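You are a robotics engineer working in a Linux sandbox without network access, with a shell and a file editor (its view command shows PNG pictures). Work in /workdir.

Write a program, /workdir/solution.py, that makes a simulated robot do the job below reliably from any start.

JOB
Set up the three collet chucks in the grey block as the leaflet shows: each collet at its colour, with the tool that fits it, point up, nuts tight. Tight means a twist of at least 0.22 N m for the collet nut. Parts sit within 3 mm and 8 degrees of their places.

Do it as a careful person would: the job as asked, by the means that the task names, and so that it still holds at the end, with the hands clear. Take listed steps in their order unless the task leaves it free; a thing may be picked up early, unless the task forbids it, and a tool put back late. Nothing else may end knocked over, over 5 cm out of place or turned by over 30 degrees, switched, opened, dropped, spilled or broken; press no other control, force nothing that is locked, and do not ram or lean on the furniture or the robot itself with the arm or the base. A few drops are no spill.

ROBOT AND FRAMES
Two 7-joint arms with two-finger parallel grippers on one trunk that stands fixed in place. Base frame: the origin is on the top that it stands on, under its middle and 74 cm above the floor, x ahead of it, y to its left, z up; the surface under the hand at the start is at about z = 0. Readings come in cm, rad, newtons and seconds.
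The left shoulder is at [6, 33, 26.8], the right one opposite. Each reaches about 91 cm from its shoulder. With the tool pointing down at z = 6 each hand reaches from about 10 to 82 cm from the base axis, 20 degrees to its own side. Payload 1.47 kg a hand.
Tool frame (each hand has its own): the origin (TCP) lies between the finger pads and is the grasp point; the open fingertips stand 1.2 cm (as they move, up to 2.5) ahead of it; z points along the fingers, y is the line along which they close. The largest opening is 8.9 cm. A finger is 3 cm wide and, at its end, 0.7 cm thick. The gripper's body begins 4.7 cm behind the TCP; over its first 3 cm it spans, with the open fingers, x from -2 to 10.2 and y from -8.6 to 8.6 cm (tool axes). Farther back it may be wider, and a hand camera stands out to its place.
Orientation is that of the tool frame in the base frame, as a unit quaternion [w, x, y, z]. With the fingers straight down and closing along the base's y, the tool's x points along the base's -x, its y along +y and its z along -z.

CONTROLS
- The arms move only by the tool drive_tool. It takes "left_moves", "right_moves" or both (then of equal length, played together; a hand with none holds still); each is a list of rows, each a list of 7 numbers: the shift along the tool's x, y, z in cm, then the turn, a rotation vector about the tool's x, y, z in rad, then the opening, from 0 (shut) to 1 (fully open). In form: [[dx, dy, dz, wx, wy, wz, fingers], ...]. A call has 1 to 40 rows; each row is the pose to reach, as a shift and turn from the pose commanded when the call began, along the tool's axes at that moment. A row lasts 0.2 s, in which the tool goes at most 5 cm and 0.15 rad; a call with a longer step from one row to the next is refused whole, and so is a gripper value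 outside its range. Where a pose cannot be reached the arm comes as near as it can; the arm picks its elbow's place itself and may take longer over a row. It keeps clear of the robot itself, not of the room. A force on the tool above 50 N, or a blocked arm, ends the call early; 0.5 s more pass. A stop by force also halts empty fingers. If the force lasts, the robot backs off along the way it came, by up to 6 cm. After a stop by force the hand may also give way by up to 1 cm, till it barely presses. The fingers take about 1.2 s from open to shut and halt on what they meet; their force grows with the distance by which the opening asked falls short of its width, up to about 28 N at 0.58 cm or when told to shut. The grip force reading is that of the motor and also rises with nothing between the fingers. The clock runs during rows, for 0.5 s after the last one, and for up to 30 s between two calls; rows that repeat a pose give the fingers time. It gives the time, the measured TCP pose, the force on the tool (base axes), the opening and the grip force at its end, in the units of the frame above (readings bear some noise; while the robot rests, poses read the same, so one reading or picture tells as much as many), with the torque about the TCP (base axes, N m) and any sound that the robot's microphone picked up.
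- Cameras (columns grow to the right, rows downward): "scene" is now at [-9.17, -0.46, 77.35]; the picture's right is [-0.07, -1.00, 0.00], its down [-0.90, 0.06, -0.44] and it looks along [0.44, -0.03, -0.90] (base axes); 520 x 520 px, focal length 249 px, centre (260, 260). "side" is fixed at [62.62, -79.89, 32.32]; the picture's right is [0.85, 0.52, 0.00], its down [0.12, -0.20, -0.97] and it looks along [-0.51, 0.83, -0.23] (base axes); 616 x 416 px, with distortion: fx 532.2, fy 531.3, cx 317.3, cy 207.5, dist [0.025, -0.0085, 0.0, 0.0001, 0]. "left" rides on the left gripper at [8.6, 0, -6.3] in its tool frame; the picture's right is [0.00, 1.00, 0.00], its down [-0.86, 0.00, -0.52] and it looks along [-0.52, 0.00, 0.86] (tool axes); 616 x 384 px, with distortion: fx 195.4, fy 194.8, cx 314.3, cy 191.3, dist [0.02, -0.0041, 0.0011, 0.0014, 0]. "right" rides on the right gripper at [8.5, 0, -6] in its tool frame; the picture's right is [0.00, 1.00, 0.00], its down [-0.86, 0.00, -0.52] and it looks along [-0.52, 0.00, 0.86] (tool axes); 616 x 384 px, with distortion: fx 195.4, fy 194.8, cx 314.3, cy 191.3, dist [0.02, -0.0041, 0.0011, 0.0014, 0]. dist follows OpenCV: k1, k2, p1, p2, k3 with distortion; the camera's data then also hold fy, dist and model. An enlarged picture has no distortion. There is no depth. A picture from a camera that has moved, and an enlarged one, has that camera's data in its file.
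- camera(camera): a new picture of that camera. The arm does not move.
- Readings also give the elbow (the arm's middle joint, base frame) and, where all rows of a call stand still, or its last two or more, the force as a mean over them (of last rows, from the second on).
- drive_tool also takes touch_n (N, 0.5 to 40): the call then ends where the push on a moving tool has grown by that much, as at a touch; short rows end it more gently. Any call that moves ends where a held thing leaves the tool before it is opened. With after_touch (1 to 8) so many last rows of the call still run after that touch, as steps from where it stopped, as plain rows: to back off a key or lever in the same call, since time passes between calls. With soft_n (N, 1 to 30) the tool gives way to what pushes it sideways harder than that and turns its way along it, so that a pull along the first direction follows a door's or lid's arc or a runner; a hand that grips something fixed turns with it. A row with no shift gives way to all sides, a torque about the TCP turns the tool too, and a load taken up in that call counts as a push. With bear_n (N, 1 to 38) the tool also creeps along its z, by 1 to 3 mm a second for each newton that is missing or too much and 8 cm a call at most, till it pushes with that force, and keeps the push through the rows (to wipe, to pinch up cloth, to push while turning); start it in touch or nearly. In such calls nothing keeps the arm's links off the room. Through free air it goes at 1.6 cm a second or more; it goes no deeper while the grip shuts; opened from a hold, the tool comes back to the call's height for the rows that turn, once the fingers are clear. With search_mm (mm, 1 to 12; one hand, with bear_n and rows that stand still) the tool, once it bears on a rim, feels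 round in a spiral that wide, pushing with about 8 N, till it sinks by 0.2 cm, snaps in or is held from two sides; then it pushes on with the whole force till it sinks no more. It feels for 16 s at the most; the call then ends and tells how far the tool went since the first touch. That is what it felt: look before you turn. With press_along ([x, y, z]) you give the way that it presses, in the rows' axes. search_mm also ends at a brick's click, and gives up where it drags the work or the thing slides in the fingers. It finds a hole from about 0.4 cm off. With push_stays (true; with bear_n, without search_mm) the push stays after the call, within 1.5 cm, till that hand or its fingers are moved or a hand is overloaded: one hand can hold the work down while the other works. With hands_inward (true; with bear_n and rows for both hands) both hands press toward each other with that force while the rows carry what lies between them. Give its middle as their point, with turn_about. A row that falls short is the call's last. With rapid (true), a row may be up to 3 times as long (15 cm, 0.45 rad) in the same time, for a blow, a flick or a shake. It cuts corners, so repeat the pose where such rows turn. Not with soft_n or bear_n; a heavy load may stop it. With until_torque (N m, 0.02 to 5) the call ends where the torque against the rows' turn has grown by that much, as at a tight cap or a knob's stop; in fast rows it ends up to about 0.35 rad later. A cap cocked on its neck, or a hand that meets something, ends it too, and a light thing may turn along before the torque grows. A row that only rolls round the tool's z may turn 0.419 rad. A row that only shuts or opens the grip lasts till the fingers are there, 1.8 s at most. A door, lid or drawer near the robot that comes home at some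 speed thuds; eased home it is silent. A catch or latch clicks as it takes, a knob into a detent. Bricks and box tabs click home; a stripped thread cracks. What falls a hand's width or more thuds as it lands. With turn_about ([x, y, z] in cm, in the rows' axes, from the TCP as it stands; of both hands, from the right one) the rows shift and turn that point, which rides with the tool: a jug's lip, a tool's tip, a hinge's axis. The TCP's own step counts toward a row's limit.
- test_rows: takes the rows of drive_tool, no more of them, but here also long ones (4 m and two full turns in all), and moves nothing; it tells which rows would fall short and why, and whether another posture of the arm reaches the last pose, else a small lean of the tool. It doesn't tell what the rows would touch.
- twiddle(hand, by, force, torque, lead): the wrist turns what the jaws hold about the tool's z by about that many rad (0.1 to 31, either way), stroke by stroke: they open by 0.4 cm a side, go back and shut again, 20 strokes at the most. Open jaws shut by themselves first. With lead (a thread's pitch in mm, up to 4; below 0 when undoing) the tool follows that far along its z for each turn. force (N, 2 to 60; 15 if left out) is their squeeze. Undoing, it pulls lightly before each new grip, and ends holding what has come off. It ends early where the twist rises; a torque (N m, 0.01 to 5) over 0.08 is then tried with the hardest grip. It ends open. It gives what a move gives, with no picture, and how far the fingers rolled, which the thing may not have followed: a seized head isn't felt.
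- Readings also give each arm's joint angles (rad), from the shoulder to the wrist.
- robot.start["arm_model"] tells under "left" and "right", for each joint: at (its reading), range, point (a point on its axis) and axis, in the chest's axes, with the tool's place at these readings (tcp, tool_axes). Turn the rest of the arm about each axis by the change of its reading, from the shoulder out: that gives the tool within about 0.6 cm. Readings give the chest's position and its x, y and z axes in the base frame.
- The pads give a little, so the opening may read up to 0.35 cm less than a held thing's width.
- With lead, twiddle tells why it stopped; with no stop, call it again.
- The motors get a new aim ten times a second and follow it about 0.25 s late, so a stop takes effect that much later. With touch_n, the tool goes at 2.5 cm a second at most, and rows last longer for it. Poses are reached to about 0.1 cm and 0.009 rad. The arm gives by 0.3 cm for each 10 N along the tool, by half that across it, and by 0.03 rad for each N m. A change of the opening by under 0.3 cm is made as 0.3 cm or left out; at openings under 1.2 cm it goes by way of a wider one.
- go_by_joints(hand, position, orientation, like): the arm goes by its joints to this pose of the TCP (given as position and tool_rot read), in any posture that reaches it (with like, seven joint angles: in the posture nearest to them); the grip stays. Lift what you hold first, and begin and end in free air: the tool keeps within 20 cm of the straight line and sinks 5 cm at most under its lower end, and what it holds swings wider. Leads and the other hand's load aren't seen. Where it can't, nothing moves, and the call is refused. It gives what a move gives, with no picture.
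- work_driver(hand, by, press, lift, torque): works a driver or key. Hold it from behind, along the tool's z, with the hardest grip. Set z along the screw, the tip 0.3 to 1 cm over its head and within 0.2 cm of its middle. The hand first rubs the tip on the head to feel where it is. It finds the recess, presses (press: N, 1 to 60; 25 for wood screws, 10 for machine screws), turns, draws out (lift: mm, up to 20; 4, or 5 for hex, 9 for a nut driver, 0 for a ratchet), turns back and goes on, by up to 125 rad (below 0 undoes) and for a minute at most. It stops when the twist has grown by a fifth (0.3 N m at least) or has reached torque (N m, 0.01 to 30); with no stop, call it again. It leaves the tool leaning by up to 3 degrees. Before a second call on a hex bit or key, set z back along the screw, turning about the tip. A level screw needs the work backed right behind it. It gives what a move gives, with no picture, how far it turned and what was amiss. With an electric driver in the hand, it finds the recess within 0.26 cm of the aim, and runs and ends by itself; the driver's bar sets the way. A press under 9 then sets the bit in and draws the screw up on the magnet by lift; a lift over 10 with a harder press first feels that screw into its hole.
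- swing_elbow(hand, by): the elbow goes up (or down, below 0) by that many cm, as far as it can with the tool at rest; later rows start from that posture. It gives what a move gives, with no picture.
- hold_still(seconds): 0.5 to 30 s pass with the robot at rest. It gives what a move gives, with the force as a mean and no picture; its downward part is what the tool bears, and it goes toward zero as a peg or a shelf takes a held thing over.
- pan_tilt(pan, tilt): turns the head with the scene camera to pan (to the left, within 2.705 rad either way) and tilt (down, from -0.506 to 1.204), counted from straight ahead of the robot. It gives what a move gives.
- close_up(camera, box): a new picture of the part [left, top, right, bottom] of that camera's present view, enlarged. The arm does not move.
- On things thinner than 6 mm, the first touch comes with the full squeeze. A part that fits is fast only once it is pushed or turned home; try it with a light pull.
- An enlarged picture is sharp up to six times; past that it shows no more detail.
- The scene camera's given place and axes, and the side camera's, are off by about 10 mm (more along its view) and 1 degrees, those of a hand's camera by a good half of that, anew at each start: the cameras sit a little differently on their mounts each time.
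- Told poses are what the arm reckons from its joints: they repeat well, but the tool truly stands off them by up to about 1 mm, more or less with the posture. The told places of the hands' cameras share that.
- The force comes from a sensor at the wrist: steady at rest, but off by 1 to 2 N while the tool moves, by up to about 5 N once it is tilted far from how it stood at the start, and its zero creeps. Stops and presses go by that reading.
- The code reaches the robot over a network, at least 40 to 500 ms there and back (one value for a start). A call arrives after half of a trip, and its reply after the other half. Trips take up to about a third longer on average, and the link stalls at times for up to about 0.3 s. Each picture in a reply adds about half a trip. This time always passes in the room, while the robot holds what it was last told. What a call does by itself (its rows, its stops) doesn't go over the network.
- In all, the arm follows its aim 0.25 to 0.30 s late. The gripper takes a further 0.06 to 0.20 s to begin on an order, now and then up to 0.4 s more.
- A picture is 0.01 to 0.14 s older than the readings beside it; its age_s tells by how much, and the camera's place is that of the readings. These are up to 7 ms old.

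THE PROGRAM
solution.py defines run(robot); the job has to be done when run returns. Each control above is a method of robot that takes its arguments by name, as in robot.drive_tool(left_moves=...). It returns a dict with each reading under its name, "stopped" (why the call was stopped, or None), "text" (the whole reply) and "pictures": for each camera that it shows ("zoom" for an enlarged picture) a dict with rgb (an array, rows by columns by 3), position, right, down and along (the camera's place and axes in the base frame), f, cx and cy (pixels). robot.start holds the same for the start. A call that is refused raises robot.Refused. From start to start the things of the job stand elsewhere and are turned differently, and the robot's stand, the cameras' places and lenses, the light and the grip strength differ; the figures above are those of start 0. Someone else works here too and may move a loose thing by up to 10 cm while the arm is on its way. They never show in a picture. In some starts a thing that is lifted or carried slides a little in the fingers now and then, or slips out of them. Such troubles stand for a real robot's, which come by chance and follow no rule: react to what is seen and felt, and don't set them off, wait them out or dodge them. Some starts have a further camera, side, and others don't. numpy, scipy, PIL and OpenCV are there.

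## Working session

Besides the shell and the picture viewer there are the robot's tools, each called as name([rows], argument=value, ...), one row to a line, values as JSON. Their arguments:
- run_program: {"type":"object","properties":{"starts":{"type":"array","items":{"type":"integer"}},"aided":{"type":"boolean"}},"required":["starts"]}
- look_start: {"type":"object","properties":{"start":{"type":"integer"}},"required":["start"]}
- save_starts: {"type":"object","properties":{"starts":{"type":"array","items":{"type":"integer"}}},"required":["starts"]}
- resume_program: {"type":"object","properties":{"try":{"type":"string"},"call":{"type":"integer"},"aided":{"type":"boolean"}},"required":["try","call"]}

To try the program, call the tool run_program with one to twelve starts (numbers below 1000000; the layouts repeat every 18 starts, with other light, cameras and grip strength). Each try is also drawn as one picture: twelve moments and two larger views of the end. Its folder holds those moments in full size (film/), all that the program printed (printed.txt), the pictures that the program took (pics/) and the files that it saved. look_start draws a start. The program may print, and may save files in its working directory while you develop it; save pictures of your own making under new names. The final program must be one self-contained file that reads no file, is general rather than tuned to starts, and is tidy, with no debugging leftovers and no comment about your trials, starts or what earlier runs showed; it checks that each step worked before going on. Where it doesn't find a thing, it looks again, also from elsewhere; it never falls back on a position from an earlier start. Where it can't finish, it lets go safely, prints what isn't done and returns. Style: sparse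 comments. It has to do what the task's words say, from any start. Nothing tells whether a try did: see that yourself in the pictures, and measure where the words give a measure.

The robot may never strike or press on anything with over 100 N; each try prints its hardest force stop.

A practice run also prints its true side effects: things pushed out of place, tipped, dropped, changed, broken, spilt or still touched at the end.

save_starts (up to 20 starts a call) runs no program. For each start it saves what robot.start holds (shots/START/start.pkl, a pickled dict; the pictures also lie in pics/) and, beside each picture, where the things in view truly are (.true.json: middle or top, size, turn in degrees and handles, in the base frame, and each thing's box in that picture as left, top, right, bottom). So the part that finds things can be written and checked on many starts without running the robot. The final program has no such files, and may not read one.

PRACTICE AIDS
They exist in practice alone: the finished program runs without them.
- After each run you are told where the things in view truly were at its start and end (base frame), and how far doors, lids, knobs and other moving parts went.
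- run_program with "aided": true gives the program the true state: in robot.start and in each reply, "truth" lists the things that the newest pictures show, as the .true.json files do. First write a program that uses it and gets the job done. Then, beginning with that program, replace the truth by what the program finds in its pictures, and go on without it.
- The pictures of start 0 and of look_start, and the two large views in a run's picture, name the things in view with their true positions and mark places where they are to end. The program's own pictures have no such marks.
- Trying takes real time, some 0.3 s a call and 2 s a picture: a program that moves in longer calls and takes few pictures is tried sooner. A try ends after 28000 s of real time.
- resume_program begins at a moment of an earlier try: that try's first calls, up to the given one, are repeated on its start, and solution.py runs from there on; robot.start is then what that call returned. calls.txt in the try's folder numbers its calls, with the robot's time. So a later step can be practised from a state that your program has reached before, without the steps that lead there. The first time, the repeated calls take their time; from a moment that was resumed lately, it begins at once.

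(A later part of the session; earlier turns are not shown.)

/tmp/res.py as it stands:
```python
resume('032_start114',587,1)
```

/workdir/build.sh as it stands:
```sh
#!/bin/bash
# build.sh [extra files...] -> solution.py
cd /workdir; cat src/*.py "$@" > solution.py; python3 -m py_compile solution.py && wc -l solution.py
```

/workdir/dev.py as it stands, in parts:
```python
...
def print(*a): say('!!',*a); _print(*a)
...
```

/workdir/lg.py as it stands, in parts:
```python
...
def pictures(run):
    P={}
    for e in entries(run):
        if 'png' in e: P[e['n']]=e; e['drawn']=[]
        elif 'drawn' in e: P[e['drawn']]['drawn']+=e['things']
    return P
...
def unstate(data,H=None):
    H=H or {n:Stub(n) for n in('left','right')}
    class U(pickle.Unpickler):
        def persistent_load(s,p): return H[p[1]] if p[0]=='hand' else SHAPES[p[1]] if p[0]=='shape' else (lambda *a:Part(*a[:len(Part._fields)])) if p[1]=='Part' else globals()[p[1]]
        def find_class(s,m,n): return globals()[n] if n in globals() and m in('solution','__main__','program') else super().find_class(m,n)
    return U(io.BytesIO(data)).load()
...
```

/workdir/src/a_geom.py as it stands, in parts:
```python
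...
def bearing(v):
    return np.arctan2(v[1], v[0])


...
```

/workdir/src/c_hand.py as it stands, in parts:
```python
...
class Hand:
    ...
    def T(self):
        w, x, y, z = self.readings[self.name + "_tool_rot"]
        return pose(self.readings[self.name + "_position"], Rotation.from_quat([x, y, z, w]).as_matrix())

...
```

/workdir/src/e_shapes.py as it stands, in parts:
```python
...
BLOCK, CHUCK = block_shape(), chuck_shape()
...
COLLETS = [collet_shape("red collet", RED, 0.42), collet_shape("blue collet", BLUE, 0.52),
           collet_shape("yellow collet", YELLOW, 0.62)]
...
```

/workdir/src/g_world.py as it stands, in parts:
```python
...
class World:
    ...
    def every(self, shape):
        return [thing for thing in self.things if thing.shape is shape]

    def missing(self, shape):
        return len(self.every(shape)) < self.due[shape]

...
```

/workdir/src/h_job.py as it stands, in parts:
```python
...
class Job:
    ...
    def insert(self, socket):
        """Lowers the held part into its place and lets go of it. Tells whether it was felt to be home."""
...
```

```bash
cd /workdir && for s in 201 237; do echo == $s; awk '/===== fill yellow 1/,/===== fill red 2/' runs/037_start$s/say.txt | cut -c1-200 | head -40; done; cat src/b_kin.py
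```

```text
== 201
[112 p26 449s] ===== fill yellow 1
[113 p26 451s] TEST (row 1: joint 2, 4 at its end (1 is at the shoulder); short by 15.7 cm and 0.663 rad; another posture of the arm reaches the last pose)
[119 p26 459s] go approach right [ 15.2 -42.6   3.3] yaw -135 pitch 50 cost 7.2
[121 p27 462s]  refine grey block sup 0.90 [ 21.94 -30.08  -0.  ] 
[121 p27 463s] observe eye [ 16. -42.  26.] missing []
[123 p28 469s]  refine yellow collet sup 0.57 [ 17.08 -41.12   0.  ] true-est [0.02 0.02 0.  ] tilt 0/0.0
[128 p28 489s] go insert right [ 22.4 -39.8  12.3] yaw -75 pitch 50 cost 0.1
[129 p29 491s]  fit yellow collet sup 0.56 foot [ 21.7  -37.09  14.03] d [ 0.44 -0.01  0.02] deg [0.  4.6 0.1]
[129 p29 499s]  fit yellow collet sup 0.58 foot [ 21.64 -36.89  14.06] d [ 0.94 -0.01 -0.12] deg [0.1 8.2 0.1]
[129 p29 499s]  GRIP prior true-est [-0.02  0.01 -0.02] tilt 0/0.1 | post true-est [-0.02  0.01 -0.02] tilt 0/0.1
[129 p29 500s]  fit stack sup 0.66 foot [ 21.94 -37.24  -0.  ] d [0.16 0.16 0.  ] deg [ 0.  0. -3.]
[130 p29 509s]  feel False tcp [ 22.48 -39.73  13.47] foot [ 21.95 -37.25  10.2 ] F [-0.2, -0.2, 0.1] w 1.96
[131 p29 526s] STOPPED drive_tool stopped in row 3 (right hand): it sank and bears again, or is held from two sides; the commanded pose is now the measured one 8.88 1.96
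[131 p29 526s] SEARCH [7.98, 67.95, 31.97] [22.51, -40.14, 11.81] ['the right tool went since the first touch: [-0.01, -0.31, -0.33]', 'stopped in row 3 (right hand): it sank and bears again, or is he
[134 p30 531s]  SIGHT False yellow collet sup 0.72 dz 0.40 true-est [-0.08 -0.01 -0.35] tilt 1/0.0
[136 p30 535s] go look right [ 26.6 -37.4  21.6] yaw 180 pitch -15 cost 0.5
[138 p31 537s]  SIGHT False yellow collet sup 0.90 dz 0.02 true-est [ 0.07 -0.1   0.03] tilt 1/0.0
[138 p31 537s] ===== fill red 2
== 237
[161 p37 529s] ===== fill yellow 1
[162 p37 540s] TEST (row 1: joint 2, 4 at its end (1 is at the shoulder); short by 15.4 cm and 0.681 rad; another posture of the arm reaches the last pose)
[168 p37 546s] go approach right [ 15.5 -42.9   3.3] yaw -135 pitch 50 cost 6.7
[170 p38 548s]  refine grey block sup 0.89 [ 22.12 -29.87  -0.  ] 
[170 p38 549s] observe eye [ 16. -42.  26.] missing []
[172 p39 553s]  refine yellow collet sup 0.53 [ 17.17 -41.05   0.  ] true-est [-0.07 -0.05  0.  ] tilt 0/0.0
[177 p39 567s] go insert right [ 22.8 -40.1  12.3] yaw -75 pitch 50 cost 0.0
[178 p40 569s]  fit yellow collet sup 0.50 foot [ 22.27 -37.86  14.32] d [ 0.21 -0.01 -0.62] deg [ 0.3 -1.3  0.3]
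[178 p40 572s]  fit yellow collet sup 0.54 foot [ 22.34 -38.05  14.37] d [ 0.46  0.01 -1.1 ] deg [-0.  -4.5  0. ]
[178 p40 572s]  GRIP prior true-est [-0.14 -0.06 -0.22] tilt 1/0.1 | post true-est [-0.14 -0.06 -0.22] tilt 1/0.1
[178 p40 572s]  fit stack sup 0.71 foot [ 22.03 -37.29  -0.  ] d [-0.09  0.21 -0.  ] deg [ 0.   0.  -5.8]
[180 p40 579s] go insert right [ 23.1 -39.7  12.3] yaw -66 pitch 50 cost 0.0
[181 p41 580s]  fit yellow collet sup 0.54 foot [ 22.09 -37.35  14.21] d [ 0.3   0.03 -0.38] deg [-0.1  2.6 -0.2]
[181 p41 586s]  fit yellow collet sup 0.63 foot [ 21.98 -37.08  14.16] d [ 0.8   0.03 -0.42] deg [-0.2  7.4 -0.2]
[181 p41 586s]  GRIP prior true-est [-0.1  -0.02 -0.22] tilt 1/0.2 | post true-est [-0.17 -0.02 -0.24] tilt 1/6.6
[181 p41 586s]  fit stack sup 0.78 foot [ 21.98 -37.31  -0.  ] d [-0.05 -0.02  0.  ] deg [0.  0.  0.4]
[183 p41 592s] go insert right [ 23.6 -39.3  12.6] yaw -51 pitch 43 cost 0.0
[184 p42 593s]  fit yellow collet sup 0.57 foot [ 21.57 -36.8   14.32] d [ 0.91 -0.01  0.04] deg [ 0.3 13.2  0.2]
[184 p42 599s]  fit yellow collet sup 0.62 foot [ 22.24 -37.6   14.05] d [ 0.28 -0.   -0.81] deg [ 0.1 -5.1  0.1]
[184 p42 599s]  GRIP prior true-est [-0.26 -0.03 -0.21] tilt 6/0.2 | post true-est [-0.26 -0.03 -0.21] tilt 6/0.2
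[184 p42 599s]  fit stack sup 0.66 foot [ 21.98 -37.39  -0.  ] d [ 0.01 -0.08  0.  ] deg [ 0.   0.  -1.1]
[185 p42 605s]  feel False tcp [ 23.59 -39.38  13.69] foot [ 22.03 -37.38  10.17] F [-1.3, -1.8, 0.1] w 1.96
[186 p42 614s] STOPPED drive_tool stopped in row 3 (right hand): it sank and bears again, or is held from two sides; the commanded pose is now the measured one 8.88 1.96
[186 p42 614s] SEARCH [7.95, 68.05, 32.08] [23.47, -39.42, 12.17] ['the right tool went since the first touch: [-0.11, -0.04, -1.54]', 'stopped in row 3 (right hand): it sank and bears again, or is he
[189 p43 617s]  SIGHT False yellow collet sup 0.67 dz 0.73 true-est [ 0.02 -0.04 -0.68] tilt 1/0.0
[191 p43 621s] go look right [ 27.3 -37.3  21.3] yaw 180 pitch -15 cost 0.5
[193 p44 624s]  SIGHT False yellow collet sup 0.80 dz -0.26 true-est [ 0.12 -0.03  0.31] tilt 1/0.0
[193 p44 624s] ===== fill red 2


# ---------------------------------------------------------------- the robot's shape

OPENING = 8.88
POLE = [Solid.rod((0, 0, 0), (0, 0, 8), 5.2), Solid(pose((-1.6, 0, 9.3)), (9.7, 2.9, 1.8)),
        Solid.rod((0.2, 0, 10), (-19.5, 0, 75), 2.0), Solid.ball((-14, 0, 78), 9)]


def tip_reach(width):
    """How far the fingertips stand ahead of the TCP at this opening."""
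    return np.sqrt(5.5 ** 2 - (width / 2 - 0.9) ** 2) - 2.99


def gripper_balls(width):
    """Rows of x, y, z, radius in the tool frame that fill the fingers, the body and the camera."""
    tip, pad = tip_reach(width), width / 2
    lever = np.arccos((pad - 0.9) / 5.5) - 0.55
    knuckle = np.array([3.5 + 4.4 * np.cos(lever), -9.1 + 4.4 * np.sin(lever)])
    hinge = np.array([pad + 2.6, tip - 6.1])
    side = [(x, pad + 0.35, tip - z, 0.35) for x in (-1.15, -0.4, 0.4, 1.15) for z in (0.35, 1.0)]
    side += [(x, pad + 0.55, tip - z, 0.55) for x in (-0.95, 0, 0.95) for z in (1.9, 2.8, 3.6)]
    side += [(0, pad + 1.2, tip - 4.6, 1.1), (0, *hinge, 1.2), (0, *knuckle, 1.1), (0, *(knuckle + hinge) / 2, 1.1),
             (0, *(knuckle + (3.5, -9.1)) / 2, 1.2), (0, 3, -6.7, 2.1), (0, 2.2, -9.5, 3.0), (0, 0.8, -13, 4.0)]
    middle = [(0, 0, -6.7, 2.1), (-3.8, 0, -10.5, 1.8), (9.0, 0, -7.0, 2.3), (6.3, 0, -9.5, 1.4), (0, 0, -17, 4.4)]
    return np.array(side + [(x, -y, z, r) for x, y, z, r in side] + middle)


class Chain:
    """Kinematics of one arm; every method takes many postures (rows of joint angles) at once."""

    def __init__(self, model, chest):
        self.zero = np.array(model["at"])
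        self.low, self.high = np.array(model["range"]).T
        self.points, self.axes = apply(chest, model["point"]), np.array(model["axis"]) @ chest[:3, :3].T
        self.axes = unit(self.axes)
        self.tool = chest @ pose(model["tcp"], Rotation.from_matrix(np.transpose(model["tool_axes"])).as_matrix())
        self.cross = np.array([np.cross(np.eye(3), a) for a in self.axes])
        shoulder, upper, elbow, wrist = self.points[[1, 2, 3, 5]]
        bend = wrist + self.axes[4] * ((elbow - wrist) @ self.axes[4])
        neck = self.tool[:3, 3] - 24.7 * self.tool[:3, 2]
        balls = [(1, shoulder, 10.0), (2, upper, 6.0), (2, (shoulder + upper) / 2, 5.5), (3, elbow, 7.0)]
        balls += [(4, bend + (wrist - bend) * k, 5.0) for k in (0.15, 0.35, 0.55, 0.75)]
        balls += [(4, wrist, 5.5), (5, neck, 5.5), (5, (neck + wrist) / 2, 5.5), (5, neck + 4 * self.tool[:3, 2], 4.8)]
        self.link, self.centres, self.radii = (np.array(c) for c in zip(*balls))
        self.base = shoulder * (1, 1, 0)
        self.column = [Solid.rod(self.base, self.base + top * Z, radius)
                       for top, radius in ((1, 6.35), (4, 5.9), (9, 5.3), (31, 4.7))]
        self.column.append(Solid(pose(self.base + (-7.5, 0, 3)), (3.5, 2.5, 3)))

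    def links(self, q):
        R, t = np.broadcast_to(np.eye(3), (len(q), 3, 3)), np.zeros((len(q), 3))
        sin, cos = np.sin(q - self.zero)[..., None, None], np.cos(q - self.zero)[..., None, None]
        turns, shifts = [], []
        for j, (K, point) in enumerate(zip(self.cross, self.points)):
            joint = np.eye(3) + sin[:, j] * K + (1 - cos[:, j]) * (K @ K)
            t = t + R @ point
            R = R @ joint
            t = t - R @ point
            turns.append(R)
            shifts.append(t)
        return np.stack(turns, 1), np.stack(shifts, 1)

    def tools(self, q, links=None):
        R, t = links or self.links(q)
        T = np.tile(np.eye(4), (len(q), 1, 1))
        T[:, :3, :3], T[:, :3, 3] = R[:, 6] @ self.tool[:3, :3], R[:, 6] @ self.tool[:3, 3] + t[:, 6]
        return T

    def balls(self, q):
        R, t = self.links(q)
        return np.einsum("bkij,kj->bki", R[:, self.link], self.centres) + t[:, self.link]

    def solve(self, q, goals, rounds):
        """Least-motion inverse kinematics. Gives the postures and what they miss the goals by."""
        for k in range(rounds + 1):
            R, t = self.links(q)
            T = self.tools(q, (R, t))
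            miss = np.hstack([(goals[..., :3, 3] - T[:, :3, 3]) / 20,
                              rotvec(goals[..., :3, :3] @ T[:, :3, :3].transpose(0, 2, 1))])
            if k == rounds:
                return q, 20 * norm(miss, axis=1)
            axes = np.einsum("bkij,kj->bki", R, self.axes)
            levers = T[:, None, :3, 3] - np.einsum("bkij,kj->bki", R, self.points) - t
            J = np.concatenate([np.cross(axes, levers) / 20, axes], 2)
            step = (J @ np.linalg.solve(J.transpose(0, 2, 1) @ J + 0.002 * np.eye(6), miss[..., None]))[..., 0]
            q = np.clip(q + step / np.maximum(1, np.abs(step).max(1, keepdims=True) / 0.5), self.low, self.high)

    def margin(self, q):
        return np.minimum(q - self.low, self.high - q).min(-1)

    def seeds(self, goal):
        """Starting postures: elbow up and swung to either side, wrist both ways."""
        azimuth = bearing(goal[:3, 3] - 20 * goal[:3, 2] - self.base) * np.sign(self.axes[0, 2])
        same_way = np.sign(self.axes[0, 2] * self.axes[2, 2])
        return np.clip([(azimuth + elbow, -0.2, -elbow * same_way, 2.2, flip, bend, spin)
                        for elbow in (0, -0.8, 0.8) for flip, bend in ((0, 1.2), (2.2, -0.8), (-2.2, -0.8))
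                        for spin in (-2, 0, 2)], self.low, self.high)
```

```bash
cd /workdir && awk '/===== fill yellow 1/,/===== fill red 2/' runs/037_start219/say.txt | grep -v "TEST\|FAILED" | awk -F'[[ ]' '$2>=622 && $2<=958' | cut -c1-200; sed -n 636,644p runs/037_start219/calls.txt | cut -c1-300; ls runs/037_start219/
```

```text
[622 p56 1268s] go look right [ 16.5 -46.7  23.6] yaw -30 pitch 45 cost 2.5
[623 p57 1269s]  refine grey block sup 0.80 [ 21.84 -29.91  -0.  ] 
[623 p57 1269s] observe eye [ 15. -46.  34.] missing ['yellow collet']
[627 p57 1274s] go look right [16.   2.9 25.2] yaw 150 pitch 0 cost 0.7
[628 p58 1275s] observe eye [24. -1. 31.] missing ['yellow collet']
[630 p58 1280s] go look right [ 59.6 -58.9  29.3] yaw 90 pitch 0 cost 1.5
[631 p59 1283s] observe eye [ 60. -67.  35.] missing ['yellow collet']
[633 p59 1288s] go look right [  7.6 -92.3  25.2] yaw 30 pitch 0 cost 0.3
[634 p60 1289s] observe eye [  0. -97.  31.] missing ['yellow collet']
[636 p60 1292s] go look right [ -3.3 -47.9  33. ] yaw 60 pitch 0 cost 2.1
[637 p61 1293s]  refine grey block sup 0.77 [ 21.85 -30.2   -0.  ] 
[637 p61 1294s] observe eye [ -7. -55.  39.] missing ['yellow collet']
[641 p61 1300s] STOPPED drive_tool stopped in row 3 (right hand): the force on the tool passed its limit at 56 N (the readings are from after the stop); the commanded pose is now the measured one 8.87
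[641 p61 1300s] !! yellow: the right hand was stopped on its way
[641 p61 1300s] ===== fill yellow 1
[645 p61 1304s] go look right [ 18.9 -43.8  29.3] yaw 150 pitch 0 cost 1.5
[646 p62 1305s]  refine grey block sup 0.52 [ 22.16 -30.45  -0.  ] 
[646 p62 1305s] observe eye [ 27. -48.  35.] missing ['yellow collet']
[648 p62 1307s] go look right [ 34.9 -51.8  29.3] yaw 150 pitch 0 cost 0.8
[649 p63 1309s] observe eye [ 43. -56.  35.] missing ['yellow collet']
[654 p63 1315s] go look left [ 15.3 -12.9  18.3] yaw 60 pitch 45 cost 4.8
[655 p64 1316s]  refine grey block sup 0.91 [ 21.93 -29.97  -0.  ] 
[655 p64 1317s] observe eye [ 14. -14.  30.] missing []
[722 p64 1392s] go look right [ 23.2 -44.1  14.8] yaw -30 pitch 15 cost 0.8
[723 p65 1392s]  refine grey block sup 0.86 [ 21.97 -29.91  -0.  ] 
[723 p65 1393s] observe eye [ 17. -41.  23.] missing []
[723 p65 1393s] !! yellow: the yellow collet could not be gripped where it was
[804 p65 1475s] DRAG False yellow collet [('yellow collet', [17.1, -41.1, 1.7], 0)]
[804 p65 1475s] !! yellow: the yellow collet could not be gripped where it was
[808 p65 1479s] go look right [ 26.7 -43.6  37.1] yaw -0 pitch 15 cost 1.6
[809 p66 1480s]  refine grey block sup 0.71 [ 21.79 -30.    -0.  ] 
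[809 p66 1480s] observe eye [ 20. -44.  45.] missing ['yellow collet']
[811 p66 1484s] go look right [ -8.3 -42.6  33. ] yaw 30 pitch 0 cost 3.4
[812 p67 1485s]  refine grey block sup 0.73 [ 21.87 -30.14  -0.  ] 
[812 p67 1486s] observe eye [-15. -47.  39.] missing []
[851 p67 1541s] REFUSED go_by_joints [ 17.2 -41.   17. ] it found no way there; nothing moved
[926 p67 1644s] go look right [ 23.1 -44.1  20. ] yaw -30 pitch 15 cost 2.4
[927 p68 1645s]  refine grey block sup 0.85 [ 21.91 -29.91  -0.  ] 
[927 p68 1646s] observe eye [ 17. -41.  28.] missing []
[927 p68 1646s] !! yellow: the yellow collet could not be gripped where it was
[940 p68 1664s] go approach right [ 17.2 -41.    5. ] yaw 30 pitch 15 cost 2.0
[942 p69 1666s]  refine grey block sup 0.93 [ 21.92 -30.02  -0.  ] 
[942 p69 1667s] observe eye [ 12. -45.  25.] missing []
[944 p70 1672s]  refine yellow collet sup 0.70 [ 17.02 -41.11   0.  ] true-est [0.08 0.01 0.  ] tilt 0/0.0
[945 p70 1673s]  feel False tcp [ 17.28 -40.99   5.46] foot None F [0.6, -1.1, 0.3] w 3.56
[945 p70 1673s] !! yellow: the fingers met something at the yellow collet
[954 p70 1684s] go approach right [ 15.3 -42.8   3.3] yaw -135 pitch 50 cost 6.8
[956 p71 1686s]  refine grey block sup 0.89 [ 22.13 -29.95  -0.  ] 
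[956 p71 1686s] observe eye [ 16. -42.  26.] missing []
[958 p72 1689s]  refine yellow collet sup 0.62 [ 17.19 -41.07   0.  ] true-est [-0.09 -0.03  0.  ] tilt 0/0.0
636 1103.9 s test_rows
637 1105.3 s drive_tool
638 1106.1 s test_rows
639 1110.7 s drive_tool
640 1111.4 s test_rows
641 1112.9 s drive_tool
642 1113.2 s close_up
643 1114.6 s test_rows
644 1117.3 s drive_tool
calls.txt
film
film.png
log.pkl
pics
printed.txt
say.txt
solution.py
```

```bash
cd /workdir && cat > /tmp/q.py <<'E'
import sys; sys.path.insert(0,'/workdir')
from lg import *
P=pictures('037_219')
for n in list(range(36,40))+list(range(43,50))+list(range(56,73)):
    st=unstate(P[n]['state'])[0]; W=st['world']
    b=W.every(BLOCK)[0]; c=W.every(COLLETS[2])
    print(n,P[n]['calls'],P[n]['tag'],'block',b.T[:3,3],'%.1f'%np.degrees(bearing(b.T[:,0])),'err %.2f'%b.error,[(t.T[:3,3],round(t.error,2),t.upright) for t in c],len(W.things),[s.name for s in W.due if W.missing(s)])
E
python3 /tmp/q.py; sed -n 30,60p lg.py
```

```text
36 171 insert right block [ 22.12 -30.03  -0.  ] 0.3 err 0.10 [(array([ 16.78, -34.34,   1.  ]), np.float64(0.35), np.False_)] 15 []
37 175 examine right block [ 22.12 -30.03  -0.  ] 0.3 err 0.10 [(array([ 16.78, -34.34,   1.  ]), np.float64(0.35), np.False_)] 15 []
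38 181 look right block [ 22.12 -30.03  -0.  ] 0.3 err 0.10 [(array([ 16.78, -34.34,   1.  ]), np.float64(0.35), np.False_)] 14 []
39 187 calibrate left block [ 22.06 -29.99  -0.  ] 0.1 err 0.10 [(array([ 16.78, -34.34,   1.  ]), 0.2, np.False_)] 14 []
43 197 look left block [ 22.06 -29.99  -0.  ] 0.1 err 0.10 [(array([ 16.78, -34.34,   1.  ]), 0.2, np.False_)] 14 []
44 203 look right block [ 22.06 -29.99  -0.  ] 0.1 err 0.10 [] 13 ['yellow collet']
45 305 look right block [ 22.07 -29.99  -0.  ] 0.1 err 0.10 [(array([ 17.19, -41.12,   0.  ]), np.float64(0.46), np.True_)] 14 []
46 419 look right block [ 22.05 -29.97  -0.  ] 0.1 err 0.10 [] 13 ['yellow collet']
47 422 look right block [ 22.04 -29.98  -0.  ] 0.1 err 0.10 [] 13 ['yellow collet']
48 485 look right block [ 22.03 -29.99  -0.  ] 0.1 err 0.10 [(array([ 17.15, -41.1 ,   0.  ]), np.float64(0.42), np.True_)] 14 []
49 588 look right block [ 22.04 -29.97  -0.  ] 0.1 err 0.10 [] 13 ['yellow collet']
56 619 look right block [ 22.04 -29.96  -0.  ] 0.1 err 0.10 [] 13 ['yellow collet']
57 623 look right block [ 22.04 -29.96  -0.  ] 0.1 err 0.10 [] 13 ['yellow collet']
58 628 look right block [ 22.02 -29.96  -0.  ] 0.1 err 0.10 [] 13 ['yellow collet']
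59 631 look right block [ 22.02 -29.96  -0.  ] 0.1 err 0.10 [] 13 ['yellow collet']
60 634 look right block [ 22.02 -29.96  -0.  ] 0.1 err 0.10 [] 13 ['yellow collet']
61 637 look right block [ 22.02 -29.96  -0.  ] 0.1 err 0.10 [] 13 ['yellow collet']
62 646 look right block [ 22.01 -29.96  -0.  ] 0.1 err 0.10 [] 13 ['yellow collet']
63 649 look right block [ 22.03 -30.01  -0.  ] 0.1 err 0.10 [] 13 ['yellow collet']
64 655 look left block [ 22.03 -30.01  -0.  ] 0.1 err 0.10 [] 13 ['yellow collet']
65 723 look right block [ 22.01 -30.    -0.  ] 0.0 err 0.10 [(array([ 17.13, -41.09,   0.  ]), np.float64(0.38), np.True_)] 14 []
66 809 look right block [ 22.   -29.98  -0.  ] -0.0 err 0.10 [] 13 ['yellow collet']
67 812 look right block [ 21.99 -29.98  -0.  ] -0.0 err 0.10 [] 13 ['yellow collet']
68 927 look right block [ 21.98 -29.98  -0.  ] -0.0 err 0.10 [(array([ 17.03, -41.15,   0.  ]), np.float64(0.49), np.True_)] 14 []
69 942 pick right block [ 21.97 -29.97  -0.  ] -0.0 err 0.10 [(array([ 17.03, -41.15,   0.  ]), 0.2, np.True_)] 14 []
70 944 pick right block [ 21.96 -29.98  -0.  ] -0.0 err 0.10 [(array([ 17.03, -41.11,   0.  ]), np.float64(0.15), np.True_)] 14 []
71 956 pick right block [ 21.96 -29.98  -0.  ] -0.0 err 0.10 [(array([ 17.02, -41.11,   0.  ]), np.float64(0.15), np.True_)] 14 []
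72 958 pick right block [ 22.   -29.97  -0.  ] -0.1 err 0.10 [(array([ 17.02, -41.11,   0.  ]), np.float64(0.15), np.True_)] 14 []
    for s,T in things:
        s=SHAPES[s] if isinstance(s,str) else Shape(*s,bulk=[None]) if isinstance(s,tuple) else s; seen=inverse(view.T)@T
        if apply(seen,s.middle)[2]<3: continue
        pts,n,a,b=Edges.sample(view,s,seen,None)
        for u in view.pixels(apply(seen,pts[a!=b]))[::2]:
            if abs(u).max()<5000: cv2.circle(im,tuple(np.round(((u+.5)*z-.5)*16).astype(int).tolist()),8,(0,255,0),-1,cv2.LINE_AA,4)
    return im
class Stub:
    def __init__(s,n): s.name=n
def unstate(data,H=None):
    H=H or {n:Stub(n) for n in('left','right')}
    class U(pickle.Unpickler):
        def persistent_load(s,p): return H[p[1]] if p[0]=='hand' else SHAPES[p[1]] if p[0]=='shape' else (lambda *a:Part(*a[:len(Part._fields)])) if p[1]=='Part' else globals()[p[1]]
        def find_class(s,m,n): return globals()[n] if n in globals() and m in('solution','__main__','program') else super().find_class(m,n)
    return U(io.BytesIO(data)).load()
def show(items,cols=3,z=1,gamma=1,blocked=False):
    ims=[];tags=[];cache={}
    for run,n in items:
        P=cache.setdefault(run,None) or pictures(run); cache[run]=P
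        if n in P: e=P[n]; ims.append(draw(mkview(e),e['drawn'],z,gamma,blocked)); tags.append(f"{run} p{n} {e['tag']}")
    sheet(ims,'/workdir/v/a.png',cols,1,tags)
if __name__=='__main__':
    a=sys.argv[1:]; items=[]
    while a and ':' in a[0]: r,ns=a.pop(0).split(':'); items+=[(r,n) for n in np.ravel(eval(ns)).tolist()]
    show(items,**eval('dict('+','.join(a)+')'))
```

```bash
cd /workdir && cat > /tmp/q.py <<'E'
import sys; sys.path.insert(0,'/workdir')
from lg import *
P=pictures('037_219')
last=None
for n in range(0,40):
    if n not in P: continue
    st=unstate(P[n]['state'])[0]; W=st['world']
    c=W.every(COLLETS[2]); s=str([(t.T[:3,3],round(t.error,2),t.upright,round(t.support,2)) for t in c])
    if s!=last: print(n,P[n]['calls'],P[n]['tag'],s)
    last=s
E
python3 /tmp/q.py; cat res.sh; cat x_drag.py | head -30; ls runs/037_start219/film | head -20
```

```text
0 6 calibrate right []
7 26 pick right [(array([ 16.98, -41.21,   0.  ]), np.float64(0.48), np.True_, np.float64(0.75))]
20 81 pick right [(array([ 17.14, -41.17,   0.  ]), np.float64(0.11), np.True_, np.float64(0.87))]
27 126 pick right [(array([ 16.78, -34.34,   1.  ]), np.float64(0.35), np.False_, np.float64(0.48))]
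39 187 calibrate left [(array([ 16.78, -34.34,   1.  ]), 0.2, np.False_, np.float64(0.48))]
#!/bin/bash
# res.sh RUN CALL FILLS
echo "resume('$1',$2,$3)" > /tmp/res.py; ./build.sh dev.py /tmp/res.py
def do(job):
    w=job.world
    job.search(lambda: not any(w.missing(s) for s in w.due), None, 10)
    def dr(pickthing):
        t=pickthing(); job.look_closely(t); t=pickthing(); a=t.middle
        say('BEFORE',t.shape.name,[(x['centre'],x['tilt'],x['yaw']) for x in Dev.truth if TRUE.get(x['name']) is t.shape and norm(x['centre']-a)<3]); job.drag(t); say('EXPECTED',t.middle)
    def near(shape,p): return lambda:min(w.every(shape),key=lambda t:norm(t.middle-p))
    for shape in (NUT,COLLETS[1],COLLETS[2]): dr(near(shape,(32,-48,0)))
    dr(near(CHUCK,(28,5,0)))
    for k in (0,2):
        s=job.sockets[k]; s.filled=2
        try: job.pick(s); job.free_hand(s)
        except Trouble as e: print(e); continue
        dr(near(TOOLS[k],(0,0,0)))
Job.do=do
_dv=Hand.drive
def dv(h,poses,**o):
    r=_dv(h,poses,**o)
    if 'bear_n' in o: say('BEAR',r,h.T[:3,3],h.readings[h.name+'_ft_force'],poses[-1][:3,3])
    return r
Hand.drive=dv
00_0s.png
01_71s.png
02_121s.png
03_242s.png
04_345s.png
05_541s.png
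06_742s.png
07_1068s.png
08_1251s.png
09_1548s.png
10_1828s.png
11_2177s.png
```

```bash
cd /workdir && python3 lg.py 037_219:26,38,44 cols=2 gamma=0.7; cat src/f_fit.py
```

```text
# ---------------------------------------------------------------- fitting shapes to pictures

def lookup(image, uv):
    uv = np.clip(np.round(uv), 0, np.array(image.shape[1::-1]) - 1).astype(int)
    return image[uv[..., 1], uv[..., 0]]


def nudge(p):
    return pose(p[:3], rot(p[3:6]))


class Edges:
    """Points on a shape's outlines, and where the picture shows an edge within reach (cm) of each."""

    def __init__(self, view, shape, seen, reach, behind=None, hidden=None):
        self.view = view
        scale = view.f / max(3.0, apply(seen, shape.middle)[2])
        self.points, self.normals, inner, outer = self.sample(view, shape, seen, behind)
        at = view.pixels(apply(seen, self.points))
        keep = view.inside(at, 4) & (inner != outer)
        if hidden is not None:
            keep &= ~lookup(hidden, at)
        self.points, self.normals, at, inner, outer = (a[keep] for a in (self.points, self.normals, at, inner, outer))
        self.expected, self.scale, self.inner, self.outer = len(at), scale, inner, outer
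        self.found, self.weights = at, np.zeros(len(at))
        if len(at):
            self.search(at, inner, outer, max(2.0, reach * scale))

    @staticmethod
    def sample(view, shape, seen, behind):
        drawn = list(shape.outlines(view, seen))
        order = np.zeros(view.size[::-1], np.uint8)
        for k, (_, uv, _) in enumerate(drawn):
            fill(order, uv, k + 1)
        materials = np.array([TABLE] + [piece[0] for piece in drawn])
        parts = []
        for k, (material, uv, corners) in enumerate(drawn):
            sides = np.roll(uv, -1, 0) - uv
            lengths = np.maximum(norm(sides, axis=1), 1e-6)
            ends = np.cumsum(lengths)
            along = np.arange(1.5, ends[-1], max(3, ends[-1] / 300))
            side = np.searchsorted(ends, along)
            share = 1 - (ends[side] - along) / lengths[side]
            points = corners[side] + share[:, None] * (np.roll(corners, -1, 0) - corners)[side]
            normals = unit(sides[side, ::-1] * (1, -1))
            at = view.pixels(apply(seen, points))
            beyond = lookup(order, at + 2 * normals)
            outer = materials[beyond]
            if behind is not None:
                outer = np.where(beyond == 0, lookup(behind, at + 2 * normals), outer)
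            keep = (lookup(order, at - 1.5 * normals) == k + 1) & (beyond <= k) & (points[:, 2] > shape.sunk)
            parts.append((points[keep], normals[keep], np.full(keep.sum(), material), outer[keep]))
        return (np.concatenate(column) for column in zip(*parts))

    def search(self, at, inner, outer, reach):
        offsets = np.arange(-reach - 4, reach + 4.01, 0.5)
        along = self.normals[:, ::-1] * (1, -1)
        profile = 0
        for aside in (-1.2, 0, 1.2):
            uv = (at[:, None] + offsets[:, None] * self.normals[:, None] + aside * along[:, None]).astype(np.float32)
            profile = profile + cv2.remap(self.view.tones, uv[..., 0], uv[..., 1], cv2.INTER_LINEAR,
                                          borderMode=cv2.BORDER_REPLICATE) / 3
        contrast = SHADES[inner] - SHADES[outer]
        coloured = np.isin(inner, COLOURED) | np.isin(outer, COLOURED)
        contrast = unit(contrast - 0.8 * coloured[:, None] * contrast.mean(1, keepdims=True))
        drop = -2 * gaussian_filter1d(np.einsum("ntc,nc->nt", profile, contrast), 2, axis=1, order=1)
        vague = (inner == STEEL) & (outer != DARK) & ~coloured | (outer == UNKNOWN)
        drop = np.where(vague[:, None], np.abs(drop), drop)
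        peaks = (drop >= np.roll(drop, 1, 1)) & (drop > np.roll(drop, -1, 1)) & (np.abs(offsets) <= reach)
        merit = np.where(peaks, np.minimum(drop, 0.12 + 0.3 * drop), 0) * np.exp(-0.7 * (offsets / reach) ** 2)
        best, rows = np.clip(merit.argmax(1), 1, len(offsets) - 2), np.arange(len(at))
        a, b, c = (drop[rows, best + k] for k in (-1, 0, 1))
        off = offsets[best] + 0.25 * np.clip((a - c) / np.minimum(a - 2 * b + c, -1e-6), -2, 2)
        self.found = at + off[:, None] * self.normals
        self.weights = np.where(merit.max(1) > 0.012, np.clip(b / 0.06, 0, 1), 0)

    def misses(self, seen):
        return ((self.view.pixels(apply(seen, self.points)) - self.found) * self.normals).sum(1)

    def support(self, seen, even=False):
        """The share of the outline that lies on edges of the picture; if even, short ends count as much as long sides."""
        on = (np.abs(self.misses(seen)) < 0.8 + 0.03 * self.scale) * np.minimum(1, 2 * self.weights)
        if not even:
            return on.sum() / max(self.expected, 20)
        sides = np.round(np.arctan2(*self.normals.T) * 2 / np.pi).astype(int) % 4
        return (np.bincount(sides, on, 4) / np.maximum(np.bincount(sides, minlength=4), 4)).mean()


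def adjust(all_edges, place, spread, p, tolerance):
    """The parameters p (expected within spread of zero) for which the pose place(p) puts the outlines on their edges."""
    def misses(q):
        return np.concatenate([edges.misses(place(q)) for edges in all_edges])

    spread = np.asarray(spread, float)
    sure = np.concatenate([edges.weights * min(1, 40 / (edges.expected + 1)) for edges in all_edges])
    for leeway in (2 * tolerance, tolerance):
        r = misses(p)
        J = np.transpose([(misses(p + 1e-3 * spread * axis) - r) / 1e-3 if s else 0 * r
                          for s, axis in zip(spread, np.eye(len(p)))])
        relative, step = p / np.maximum(spread, 1e-9), 0 * p
        for _ in range(4):
            weighted = J.T * sure / (1 + ((r + J @ step) / leeway) ** 2) / 0.5 ** 2
            step = -np.linalg.solve(weighted @ J + np.eye(len(p)), weighted @ r + relative)
        p = p + step * spread
    return p


def fit(view, shape, place, spread, reach, masks, even=False):
    """Fits the parameters of the shape's pose place(p) to the picture. Gives them and their support."""
    p, back = np.zeros(len(spread)), inverse(view.T)
    for near in (reach, 0.7 * reach, 0.45 * reach, 0.25 * reach + 0.03, 0.1 * reach + 0.05, 0.08):
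        edges = Edges(view, shape, back @ place(p), near, *masks)
        p = adjust([edges], lambda q: back @ place(q), spread, p, max(0.6, 0.3 * near * edges.scale))
    return p, edges.support(back @ place(p), even)


def fit_pose(view, shape, starts, frame, spread, reach, masks, enough=2.0, even=False):
    """The best fit from any of the starts (the likeliest first), and its support.

    spread tells how far the shape may shift along and turn about the frame's axes, and spin about its own."""
    best = 0.0, starts[0]
    for rank, start in enumerate(starts):
        def moved(p):
            return frame @ nudge(p) @ inverse(frame) @ start @ pose(turn=rot(Z * p[6]))

        p, support = fit(view, shape, moved, spread, reach, masks, even)
        if support > best[0] + 0.02 + 0.002 * rank:
            best = support, moved(p)
        if support > enough:
            break
    return best[::-1]


def spun_to_slots(view, T):
    """The chuck's pose T, spun so that its slots lie on the edges that the picture shows round its flange."""
    light = np.log(cv2.GaussianBlur(view.tones.mean(2), (0, 0), 1) + 0.03)
    outward, eye = np.array([heading(rad(a)) for a in range(360)]), apply(inverse(T), view.T[:3, 3])
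    rings = [(radius, z, side * Z) for radius in (1.85, 2.05) for z, side in ((6.7, 1), (4.8, -1))]
    shank, score = [Solid.rod(2 * Z, 9.6 * Z, 1.55)], 0
    for radius, z, normal in rings + [(2.3, 5.0, outward), (2.3, 6.5, outward)]:
        ring = radius * outward + z * Z
        rays, uv = unit(eye - ring), view.project(apply(T, ring)).astype(np.float32)
        seen = ((rays * normal).sum(1) > 0.2) & view.inside(uv, 2) & ~lookup(view.blocked, uv)
        seen &= clearance(np.linspace(ring, ring + 5 * rays, 12, axis=1), 0, shank) > 0.08
        shades = cv2.remap(light, uv[None, :, 0], uv[None, :, 1], cv2.INTER_LINEAR)[0]
        change = np.sqrt(ramp(np.abs(gaussian_filter1d(shades, 1.5, order=1, mode="wrap")), 0, 0.15))
        change = gaussian_filter1d(np.where(seen, change, 0.3), 1.5, mode="wrap")
        half = round(np.degrees(np.arcsin(0.805 / radius)))
        score = score + sum(np.roll(change, -a) for a in (90 - half, 90 + half, 270 - half, 270 + half))
    return T @ pose(turn=rot(Z * rad(score.argmax())))


def point_forward(view, shape, T):
    """A lying tool's pose T, turned end for end if the picture shows its flutes beginning on the foot's side."""
    middle, axis = apply(T, shape.middle), T[:3, 2]
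    across, angles = unit(np.cross(axis, view.T[:3, 3] - middle)), np.linspace(-1, 1, 21)[:, None]
    ring = shape.radius * (np.cos(angles) * np.cross(across, axis) + np.sin(angles) * across)
    uv = view.project(middle + np.linspace(-2.6, 2.6, 131)[:, None, None] * axis + ring).astype(np.float32)
    seen = view.inside(uv) & ~lookup(view.blocked, uv)
    light = np.log(cv2.remap(view.tones.mean(2), uv, None, cv2.INTER_LINEAR) + 0.1)
    change = np.abs(gaussian_filter1d(light, 3, axis=0, order=1) - gaussian_filter1d(light, 12, axis=0, order=1)).mean(1)
    if seen.mean() > 0.95 and change[15:50].max() > 1.3 * change[-50:-15].max():
        return T @ pose(Z * shape.length, rot(X * np.pi))
    return T


def mount_from_fingers(views, mount):
    """The camera's true pose in the tool frame, from pictures of its own fingers, and how well they bear it out."""
    def outline(view, mount, reach):
        view.T = view.tool @ mount
        return Edges(view, fingers_shape(view.width), inverse(mount), reach, None, view.linkage())

    aside = np.arange(-1.35, 1.4, 0.15)
    shifts, score = np.array(list(itertools.product(aside, aside, np.arange(-3.25, 3.3, 0.25)))), 0
    for view in views:
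        edges = outline(view, mount, 0)
        light = cv2.GaussianBlur(np.minimum(view.tones.mean(2), 0.9), (0, 0), 0.05 * edges.scale)
        uv = view.pixels(apply(inverse(mount), edges.points[::4]) - shifts[:, None])
        out = 0.1 * edges.scale * edges.normals[::4]
        score = score + ((lookup(light, uv + out) - lookup(light, uv - out)) * view.inside(uv)).mean(1)
    mount, p = mount @ pose(shifts[score.argmax()]), np.zeros(6)
    for reach in (0.2, 0.14, 0.1, 0.07, 0.06):
        all_edges = [outline(view, mount @ nudge(p), reach) for view in views]
        tolerance = max(0.5, 0.3 * reach * all_edges[0].scale)
        p = adjust(all_edges, lambda q: inverse(mount @ nudge(q)), [1] * 3 + [0.012] * 3, p, tolerance)
    return mount @ nudge(p), np.mean([edges.support(inverse(mount @ nudge(p))) for edges in all_edges])


class Evidence:
    """What each pixel tells for each material, beyond what the known things (the backdrop) account for."""

    def __init__(self, view, backdrop):
        self.view, self.open = view, (backdrop == TABLE).astype(np.float32)
        self.gains = view.likeness - np.take_along_axis(view.likeness, backdrop[None], 0)
        self.gains = np.where(backdrop == TABLE, self.gains, np.maximum(self.gains, 0))
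        self.gains[TABLE] = (view.likeness[TABLE] - 1) * self.open
        self.seen = (backdrop != UNKNOWN).astype(np.float32)

    def spots(self, shape, count, least):
        """Pixels that show most of the shape's key material."""
        size = 0.6 if shape is BLOCK else np.clip(np.ptp(shape.keyed, axis=0)[:2].min() / 3, 0.3, 4)
        height = min(shape.anchor[2], 2.5 if shape.round else 20)
        view, found = self.view, []
        blur = np.clip(size * view.scale(view.at_height(view.size / 2, height)), 1.5, 40)
        small = cv2.resize(np.maximum(self.gains[shape.key], 0), None, fx=1.5 / blur, fy=1.5 / blur, interpolation=cv2.INTER_AREA)
        small = cv2.GaussianBlur(small, (0, 0), 1.5)
        for _ in range(count):
            v, u = np.unravel_index(small.argmax(), small.shape)
            if small[v, u] < least:
                break
            found.append((np.array([u, v]) + 0.5) * blur / 1.5 - 0.5)
            cv2.circle(small, (int(u), int(v)), 5, 0, -1)
        return found

    def match(self, shape, poses, reach):
        """The best of the poses, each shifted level by up to reach: its gain (cm2), its share of a full match, itself."""
        view, middle = self.view, np.mean([apply(T, shape.middle) for T in poses], 0)
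        eye, scale = view.T[:3, 3], 28 / shape.span
        spread = max(norm(apply(T, shape.middle) - middle) for T in poses)
        half, slide = int(36 + spread * scale), int(np.ceil(reach * scale))
        aimed = pose(eye, rot(swing(view.T[:3, 2], unit(middle - eye))) @ view.T[:3, :3])
        lens = Lens(aimed, scale * norm(middle - eye), (half, half), (2 * half + 1,) * 2)
        side = 2 * (half + slide) + 1
        fine = (np.stack(np.meshgrid(*[np.arange(2 * side)] * 2, indexing="xy"), -1) - side + 0.5) / 2 / lens.f
        uv = view.project(apply(aimed, 10 * np.dstack([fine, np.ones(fine.shape[:2])]))).astype(np.float32)

        def warped(image):
            return cv2.resize(cv2.remap(image, uv, None, cv2.INTER_LINEAR), (side, side), interpolation=cv2.INTER_AREA)

        gains = {m: warped(self.gains[m]) for m in {TABLE} | {piece[0] for piece in shape.pieces}}
        worth = {TABLE: 0.5, STEEL: 0.6, HOLE: 0.7, **dict.fromkeys((RED, BLUE, YELLOW), 2.0)}
        best = None
        for T in poses:
            stencil = shape.paint(np.zeros(lens.size, np.uint8), lens, T)
            masks = {m: stencil == m for m in gains}
            masks[TABLE] = masks[TABLE] & (cv2.dilate(stencil, np.ones((9, 9))) > 0)
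            score = sum(worth.get(m, 1) * cv2.matchTemplate(gains[m], mask.astype(np.float32), cv2.TM_CCORR)
                        for m, mask in masks.items() if mask.any())
            if best is None or score.max() > best[0]:
                best = score.max(), np.unravel_index(score.argmax(), score.shape), T, masks
        gain, (v, u), T, masks = best
        window = np.s_[v:v + 2 * half + 1, u:u + 2 * half + 1]
        due = sum(worth.get(m, 1) * (0.4 if m == STEEL else 1) * mask for m, mask in masks.items() if m != TABLE)
        shown = (due * warped(self.open)[window]).sum() / due.sum()
        centre = apply(T, shape.middle)
        moved = lens.at_height(lens.project(centre) + (u - slide, v - slide), centre[2])
        seen, bare = ((due * warped(image)[window]).sum() / due.sum() for image in (self.seen, self.gains[TABLE] + self.open))
        return Match(shape, shifted(T, moved - centre), gain / scale ** 2, gain / due.sum() / max(shown, 0.5),
                     seen, bare, -gains[TABLE][window][masks[TABLE]].mean())


Match = namedtuple("Match", "shape T gain share seen bare clutter")
```

View /workdir/v/a.png

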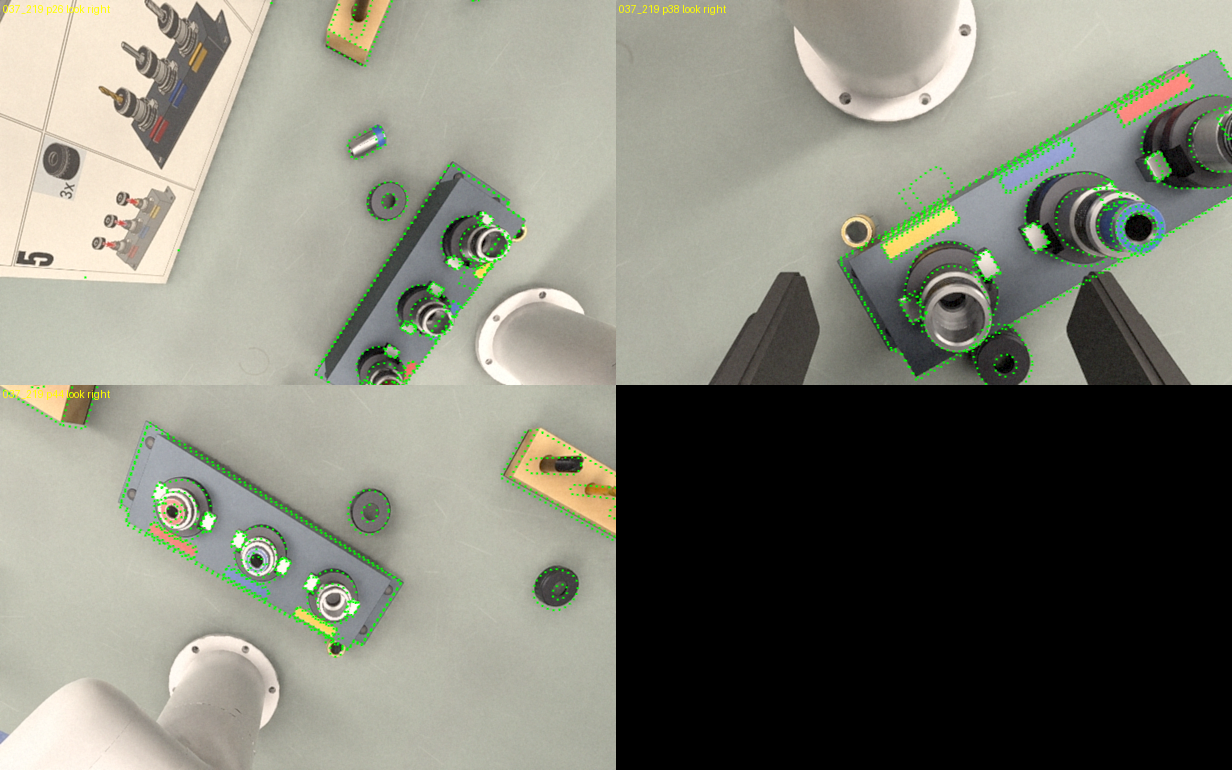

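```bash
cd /workdir && sed -n 628,638p runs/037_start219/calls.txt; cat rp.py; cat > solution.py <<'E'
import numpy as np
from PIL import Image
def run(robot):
    s=robot.start
    print({k:v for k,v in s.items() if k.startswith('right')})
    print(s.get('text'))
    robot.pan_tilt(pan=-1.3,tilt=1.1)
    for c in ('scene','side','right'):
        try: Image.fromarray(robot.camera(camera=c)['pictures'][c]['rgb']).save(f'my_{c}.png')
        except Exception as e: print(c,e)
E
```

```text
628 1081.9 s test_rows
629 1087.4 s drive_tool
630 1087.8 s close_up
631 1089.2 s test_rows
632 1093.9 s drive_tool
633 1094.3 s close_up
634 1096.3 s test_rows
635 1103.2 s drive_tool
636 1103.9 s test_rows
637 1105.3 s drive_tool
638 1106.1 s test_rows
# replay observe on logged pictures, compare rack/carrier/others with truth
from lg import *
import json
def truths(run,P):
    T={}
    for f in glob.glob(f'shots/{int(run[4:])%18}/pics/*.true.json'):
        for t in json.load(open(f))['things']:
            if 'block' in t['name']: T[t['name']]=t
    for e in P.values():
        for t in e['truth'] or []:
            if 'block' in t['name']: T.setdefault(t['name'],t)
    return T
errs=[]
for run in sys.argv[1:]:
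    P=pictures(run); T=truths(run,P); out=[]
    for n,e in P.items():
        if e['tag'].startswith('pick') and n+1 in P and P[n+1]['tag'].startswith('pick'):
            job=unstate(e['state'])[0]; W=job['world']; v=mkview(e); before=list(W.things); W.observe(v)
            for t in W.things:
                if t in before or t.shape is LEAFLET or t.holder: continue
                c=[x for x in list(T.values())+(e['truth'] or []) if BY.get(x['name']) is t.shape]
                if c:
                    d=min(norm((x['centre']-t.middle)[:2]) for x in c); errs.append((t.shape.round,d,t.error))
                    if d>.35: out.append(f'p{n}:{t.shape.name}:{d:.2f}/{t.error:.2f}')
    print(run,*out)
errs=np.array(errs)
for k in 0,1: print(k,(errs[:,0]==k).sum(),np.percentile(errs[errs[:,0]==k,1],[50,90,100]))
```

resume_program(try="037_start219", call=637)

```text
start 219: the program ran to its end; ended at 1109 s after 4 calls; force stops 1, the hardest at 55 N; side effects: none; picture: runs/038_start219/film.png
truly, at the start (base frame, cm): collet chuck middle [13.0, -1.0, 4.8], turned -78.0 degrees; red collet middle [10.4, -43.0, 1.7], turned -157.0 degrees; gold drill middle [41.1, -53.5, 4.9], turned -84.0 degrees; collet chuck middle [43.3, -5.3, 4.8], turned 174.0 degrees; blue collet middle [2.4, -60.3, 1.7], turned 170.0 degrees; silver reamer middle [41.6, -58.2, 4.9], turned -84.0 degrees; collet chuck middle [39.1, -22.6, 4.8], turned 92.0 degrees; yellow collet middle [17.1, -41.1, 1.7], turned -111.0 degrees; black tap middle [40.6, -48.7, 4.9], turned -84.0 degrees; collet nut middle [29.7, -37.3, 1.0], turned -92.0 degrees; collet nut middle [33.3, -57.8, 1.0], turned 2.0 degrees; collet nut middle [38.7, -66.2, 1.0], turned -124.0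 degrees; chuck carrier block middle [25.5, -1.0, 2.7], turned -90.0 degrees
truly, at the end (base frame, cm): collet chuck middle [22.0, -30.0, 5.5], turned -88.0 degrees; red collet middle [22.0, -22.5, 9.6], turned -86.0 degrees; gold drill middle [41.1, -53.5, 4.9], turned -84.0 degrees; collet chuck middle [22.0, -37.5, 5.5], turned 90.0 degrees; blue collet middle [22.1, -29.9, 9.6], turned 165.0 degrees; silver reamer middle [41.6, -58.2, 4.9], turned -84.0 degrees; collet chuck middle [22.0, -22.5, 5.5], turned 90.0 degrees; yellow collet middle [17.1, -41.1, 1.7], turned -111.0 degrees; black tap middle [40.6, -48.7, 4.9], turned -84.0 degrees; collet nut middle [29.7, -37.3, 1.0], turned -92.0 degrees; collet nut middle [33.3, -57.8, 1.0], turned 2.0 degrees; collet nut middle [38.7, -66.2, 1.0], turned -124.0 degrees; collet chuck leaflet middle [57.5, -37.7, 13.3], turned -86.0 degrees; drill block middle [41.1, -53.5, 1.5], turned -84.0 degrees
{'right_position': [62.38, -53.18, 28.98], 'right_tool_rot': [-0.007, 1.0, -0.01, 0.029], 'right_ft_force': [-1.6, 0.6, -0.4], 'right_mean force': [-43.42, -9.85, -7.04], 'right_torque': [-0.08, -0.17, 0.01], 'right_width': 8.87, 'right_grip_force': 0.0, 'right_joint angles': [-0.518, 0.394, 0.211, 1.368, -0.052, 1.337, -0.293], 'right_elbow': [20.52, -39.99, 51.91], "right joints allow a turn about the tool's z of": [3.491, -2.967]}
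t: 1104.6
left_position: [7.97, 68.02, 31.98]
left_tool_rot: [0.001, 1.0, 0.001, 0.001]
left_ft_force: [-0.3, -0.2, -0.4]
left_mean force: [-0.54, 0.06, -0.25]
left_torque: [0.04, -0.07, -0.01]
left_width: 8.87
left_grip_force: 0.0
left_joint angles: [-0.997, -0.483, -0.408, 2.192, -0.185, 1.401, -1.33]
left_elbow: [-0.81, 26.32, 55.01]
right_position: [62.38, -53.18, 28.98]
right_tool_rot: [-0.007, 1.0, -0.01, 0.029]
right_ft_force: [-1.6, 0.6, -0.4]
right_mean force: [-43.42, -9.85, -7.04]
right_torque: [-0.08, -0.17, 0.01]
right_width: 8.87
right_grip_force: 0.0
right_joint angles: [-0.518, 0.394, 0.211, 1.368, -0.052, 1.337, -0.293]
right_elbow: [20.52, -39.99, 51.91]
right joints allow a turn about the tool's z of: [3.491, -2.967]
chest position: [0.02, 0.02, 26.79]
chest axes: [[1.0, 0.0006, 0.0], [-0.0006, 1.0, 0.0], [0.0, 0.0, 1.0]]
head pan, tilt: [-0.675, 1.073]
stops so far: 1, the hardest at 55 N
stopped in row 3 (right hand): the force on the tool passed its limit at 55 N (the readings are from after the stop); the commanded pose is now the measured one
```

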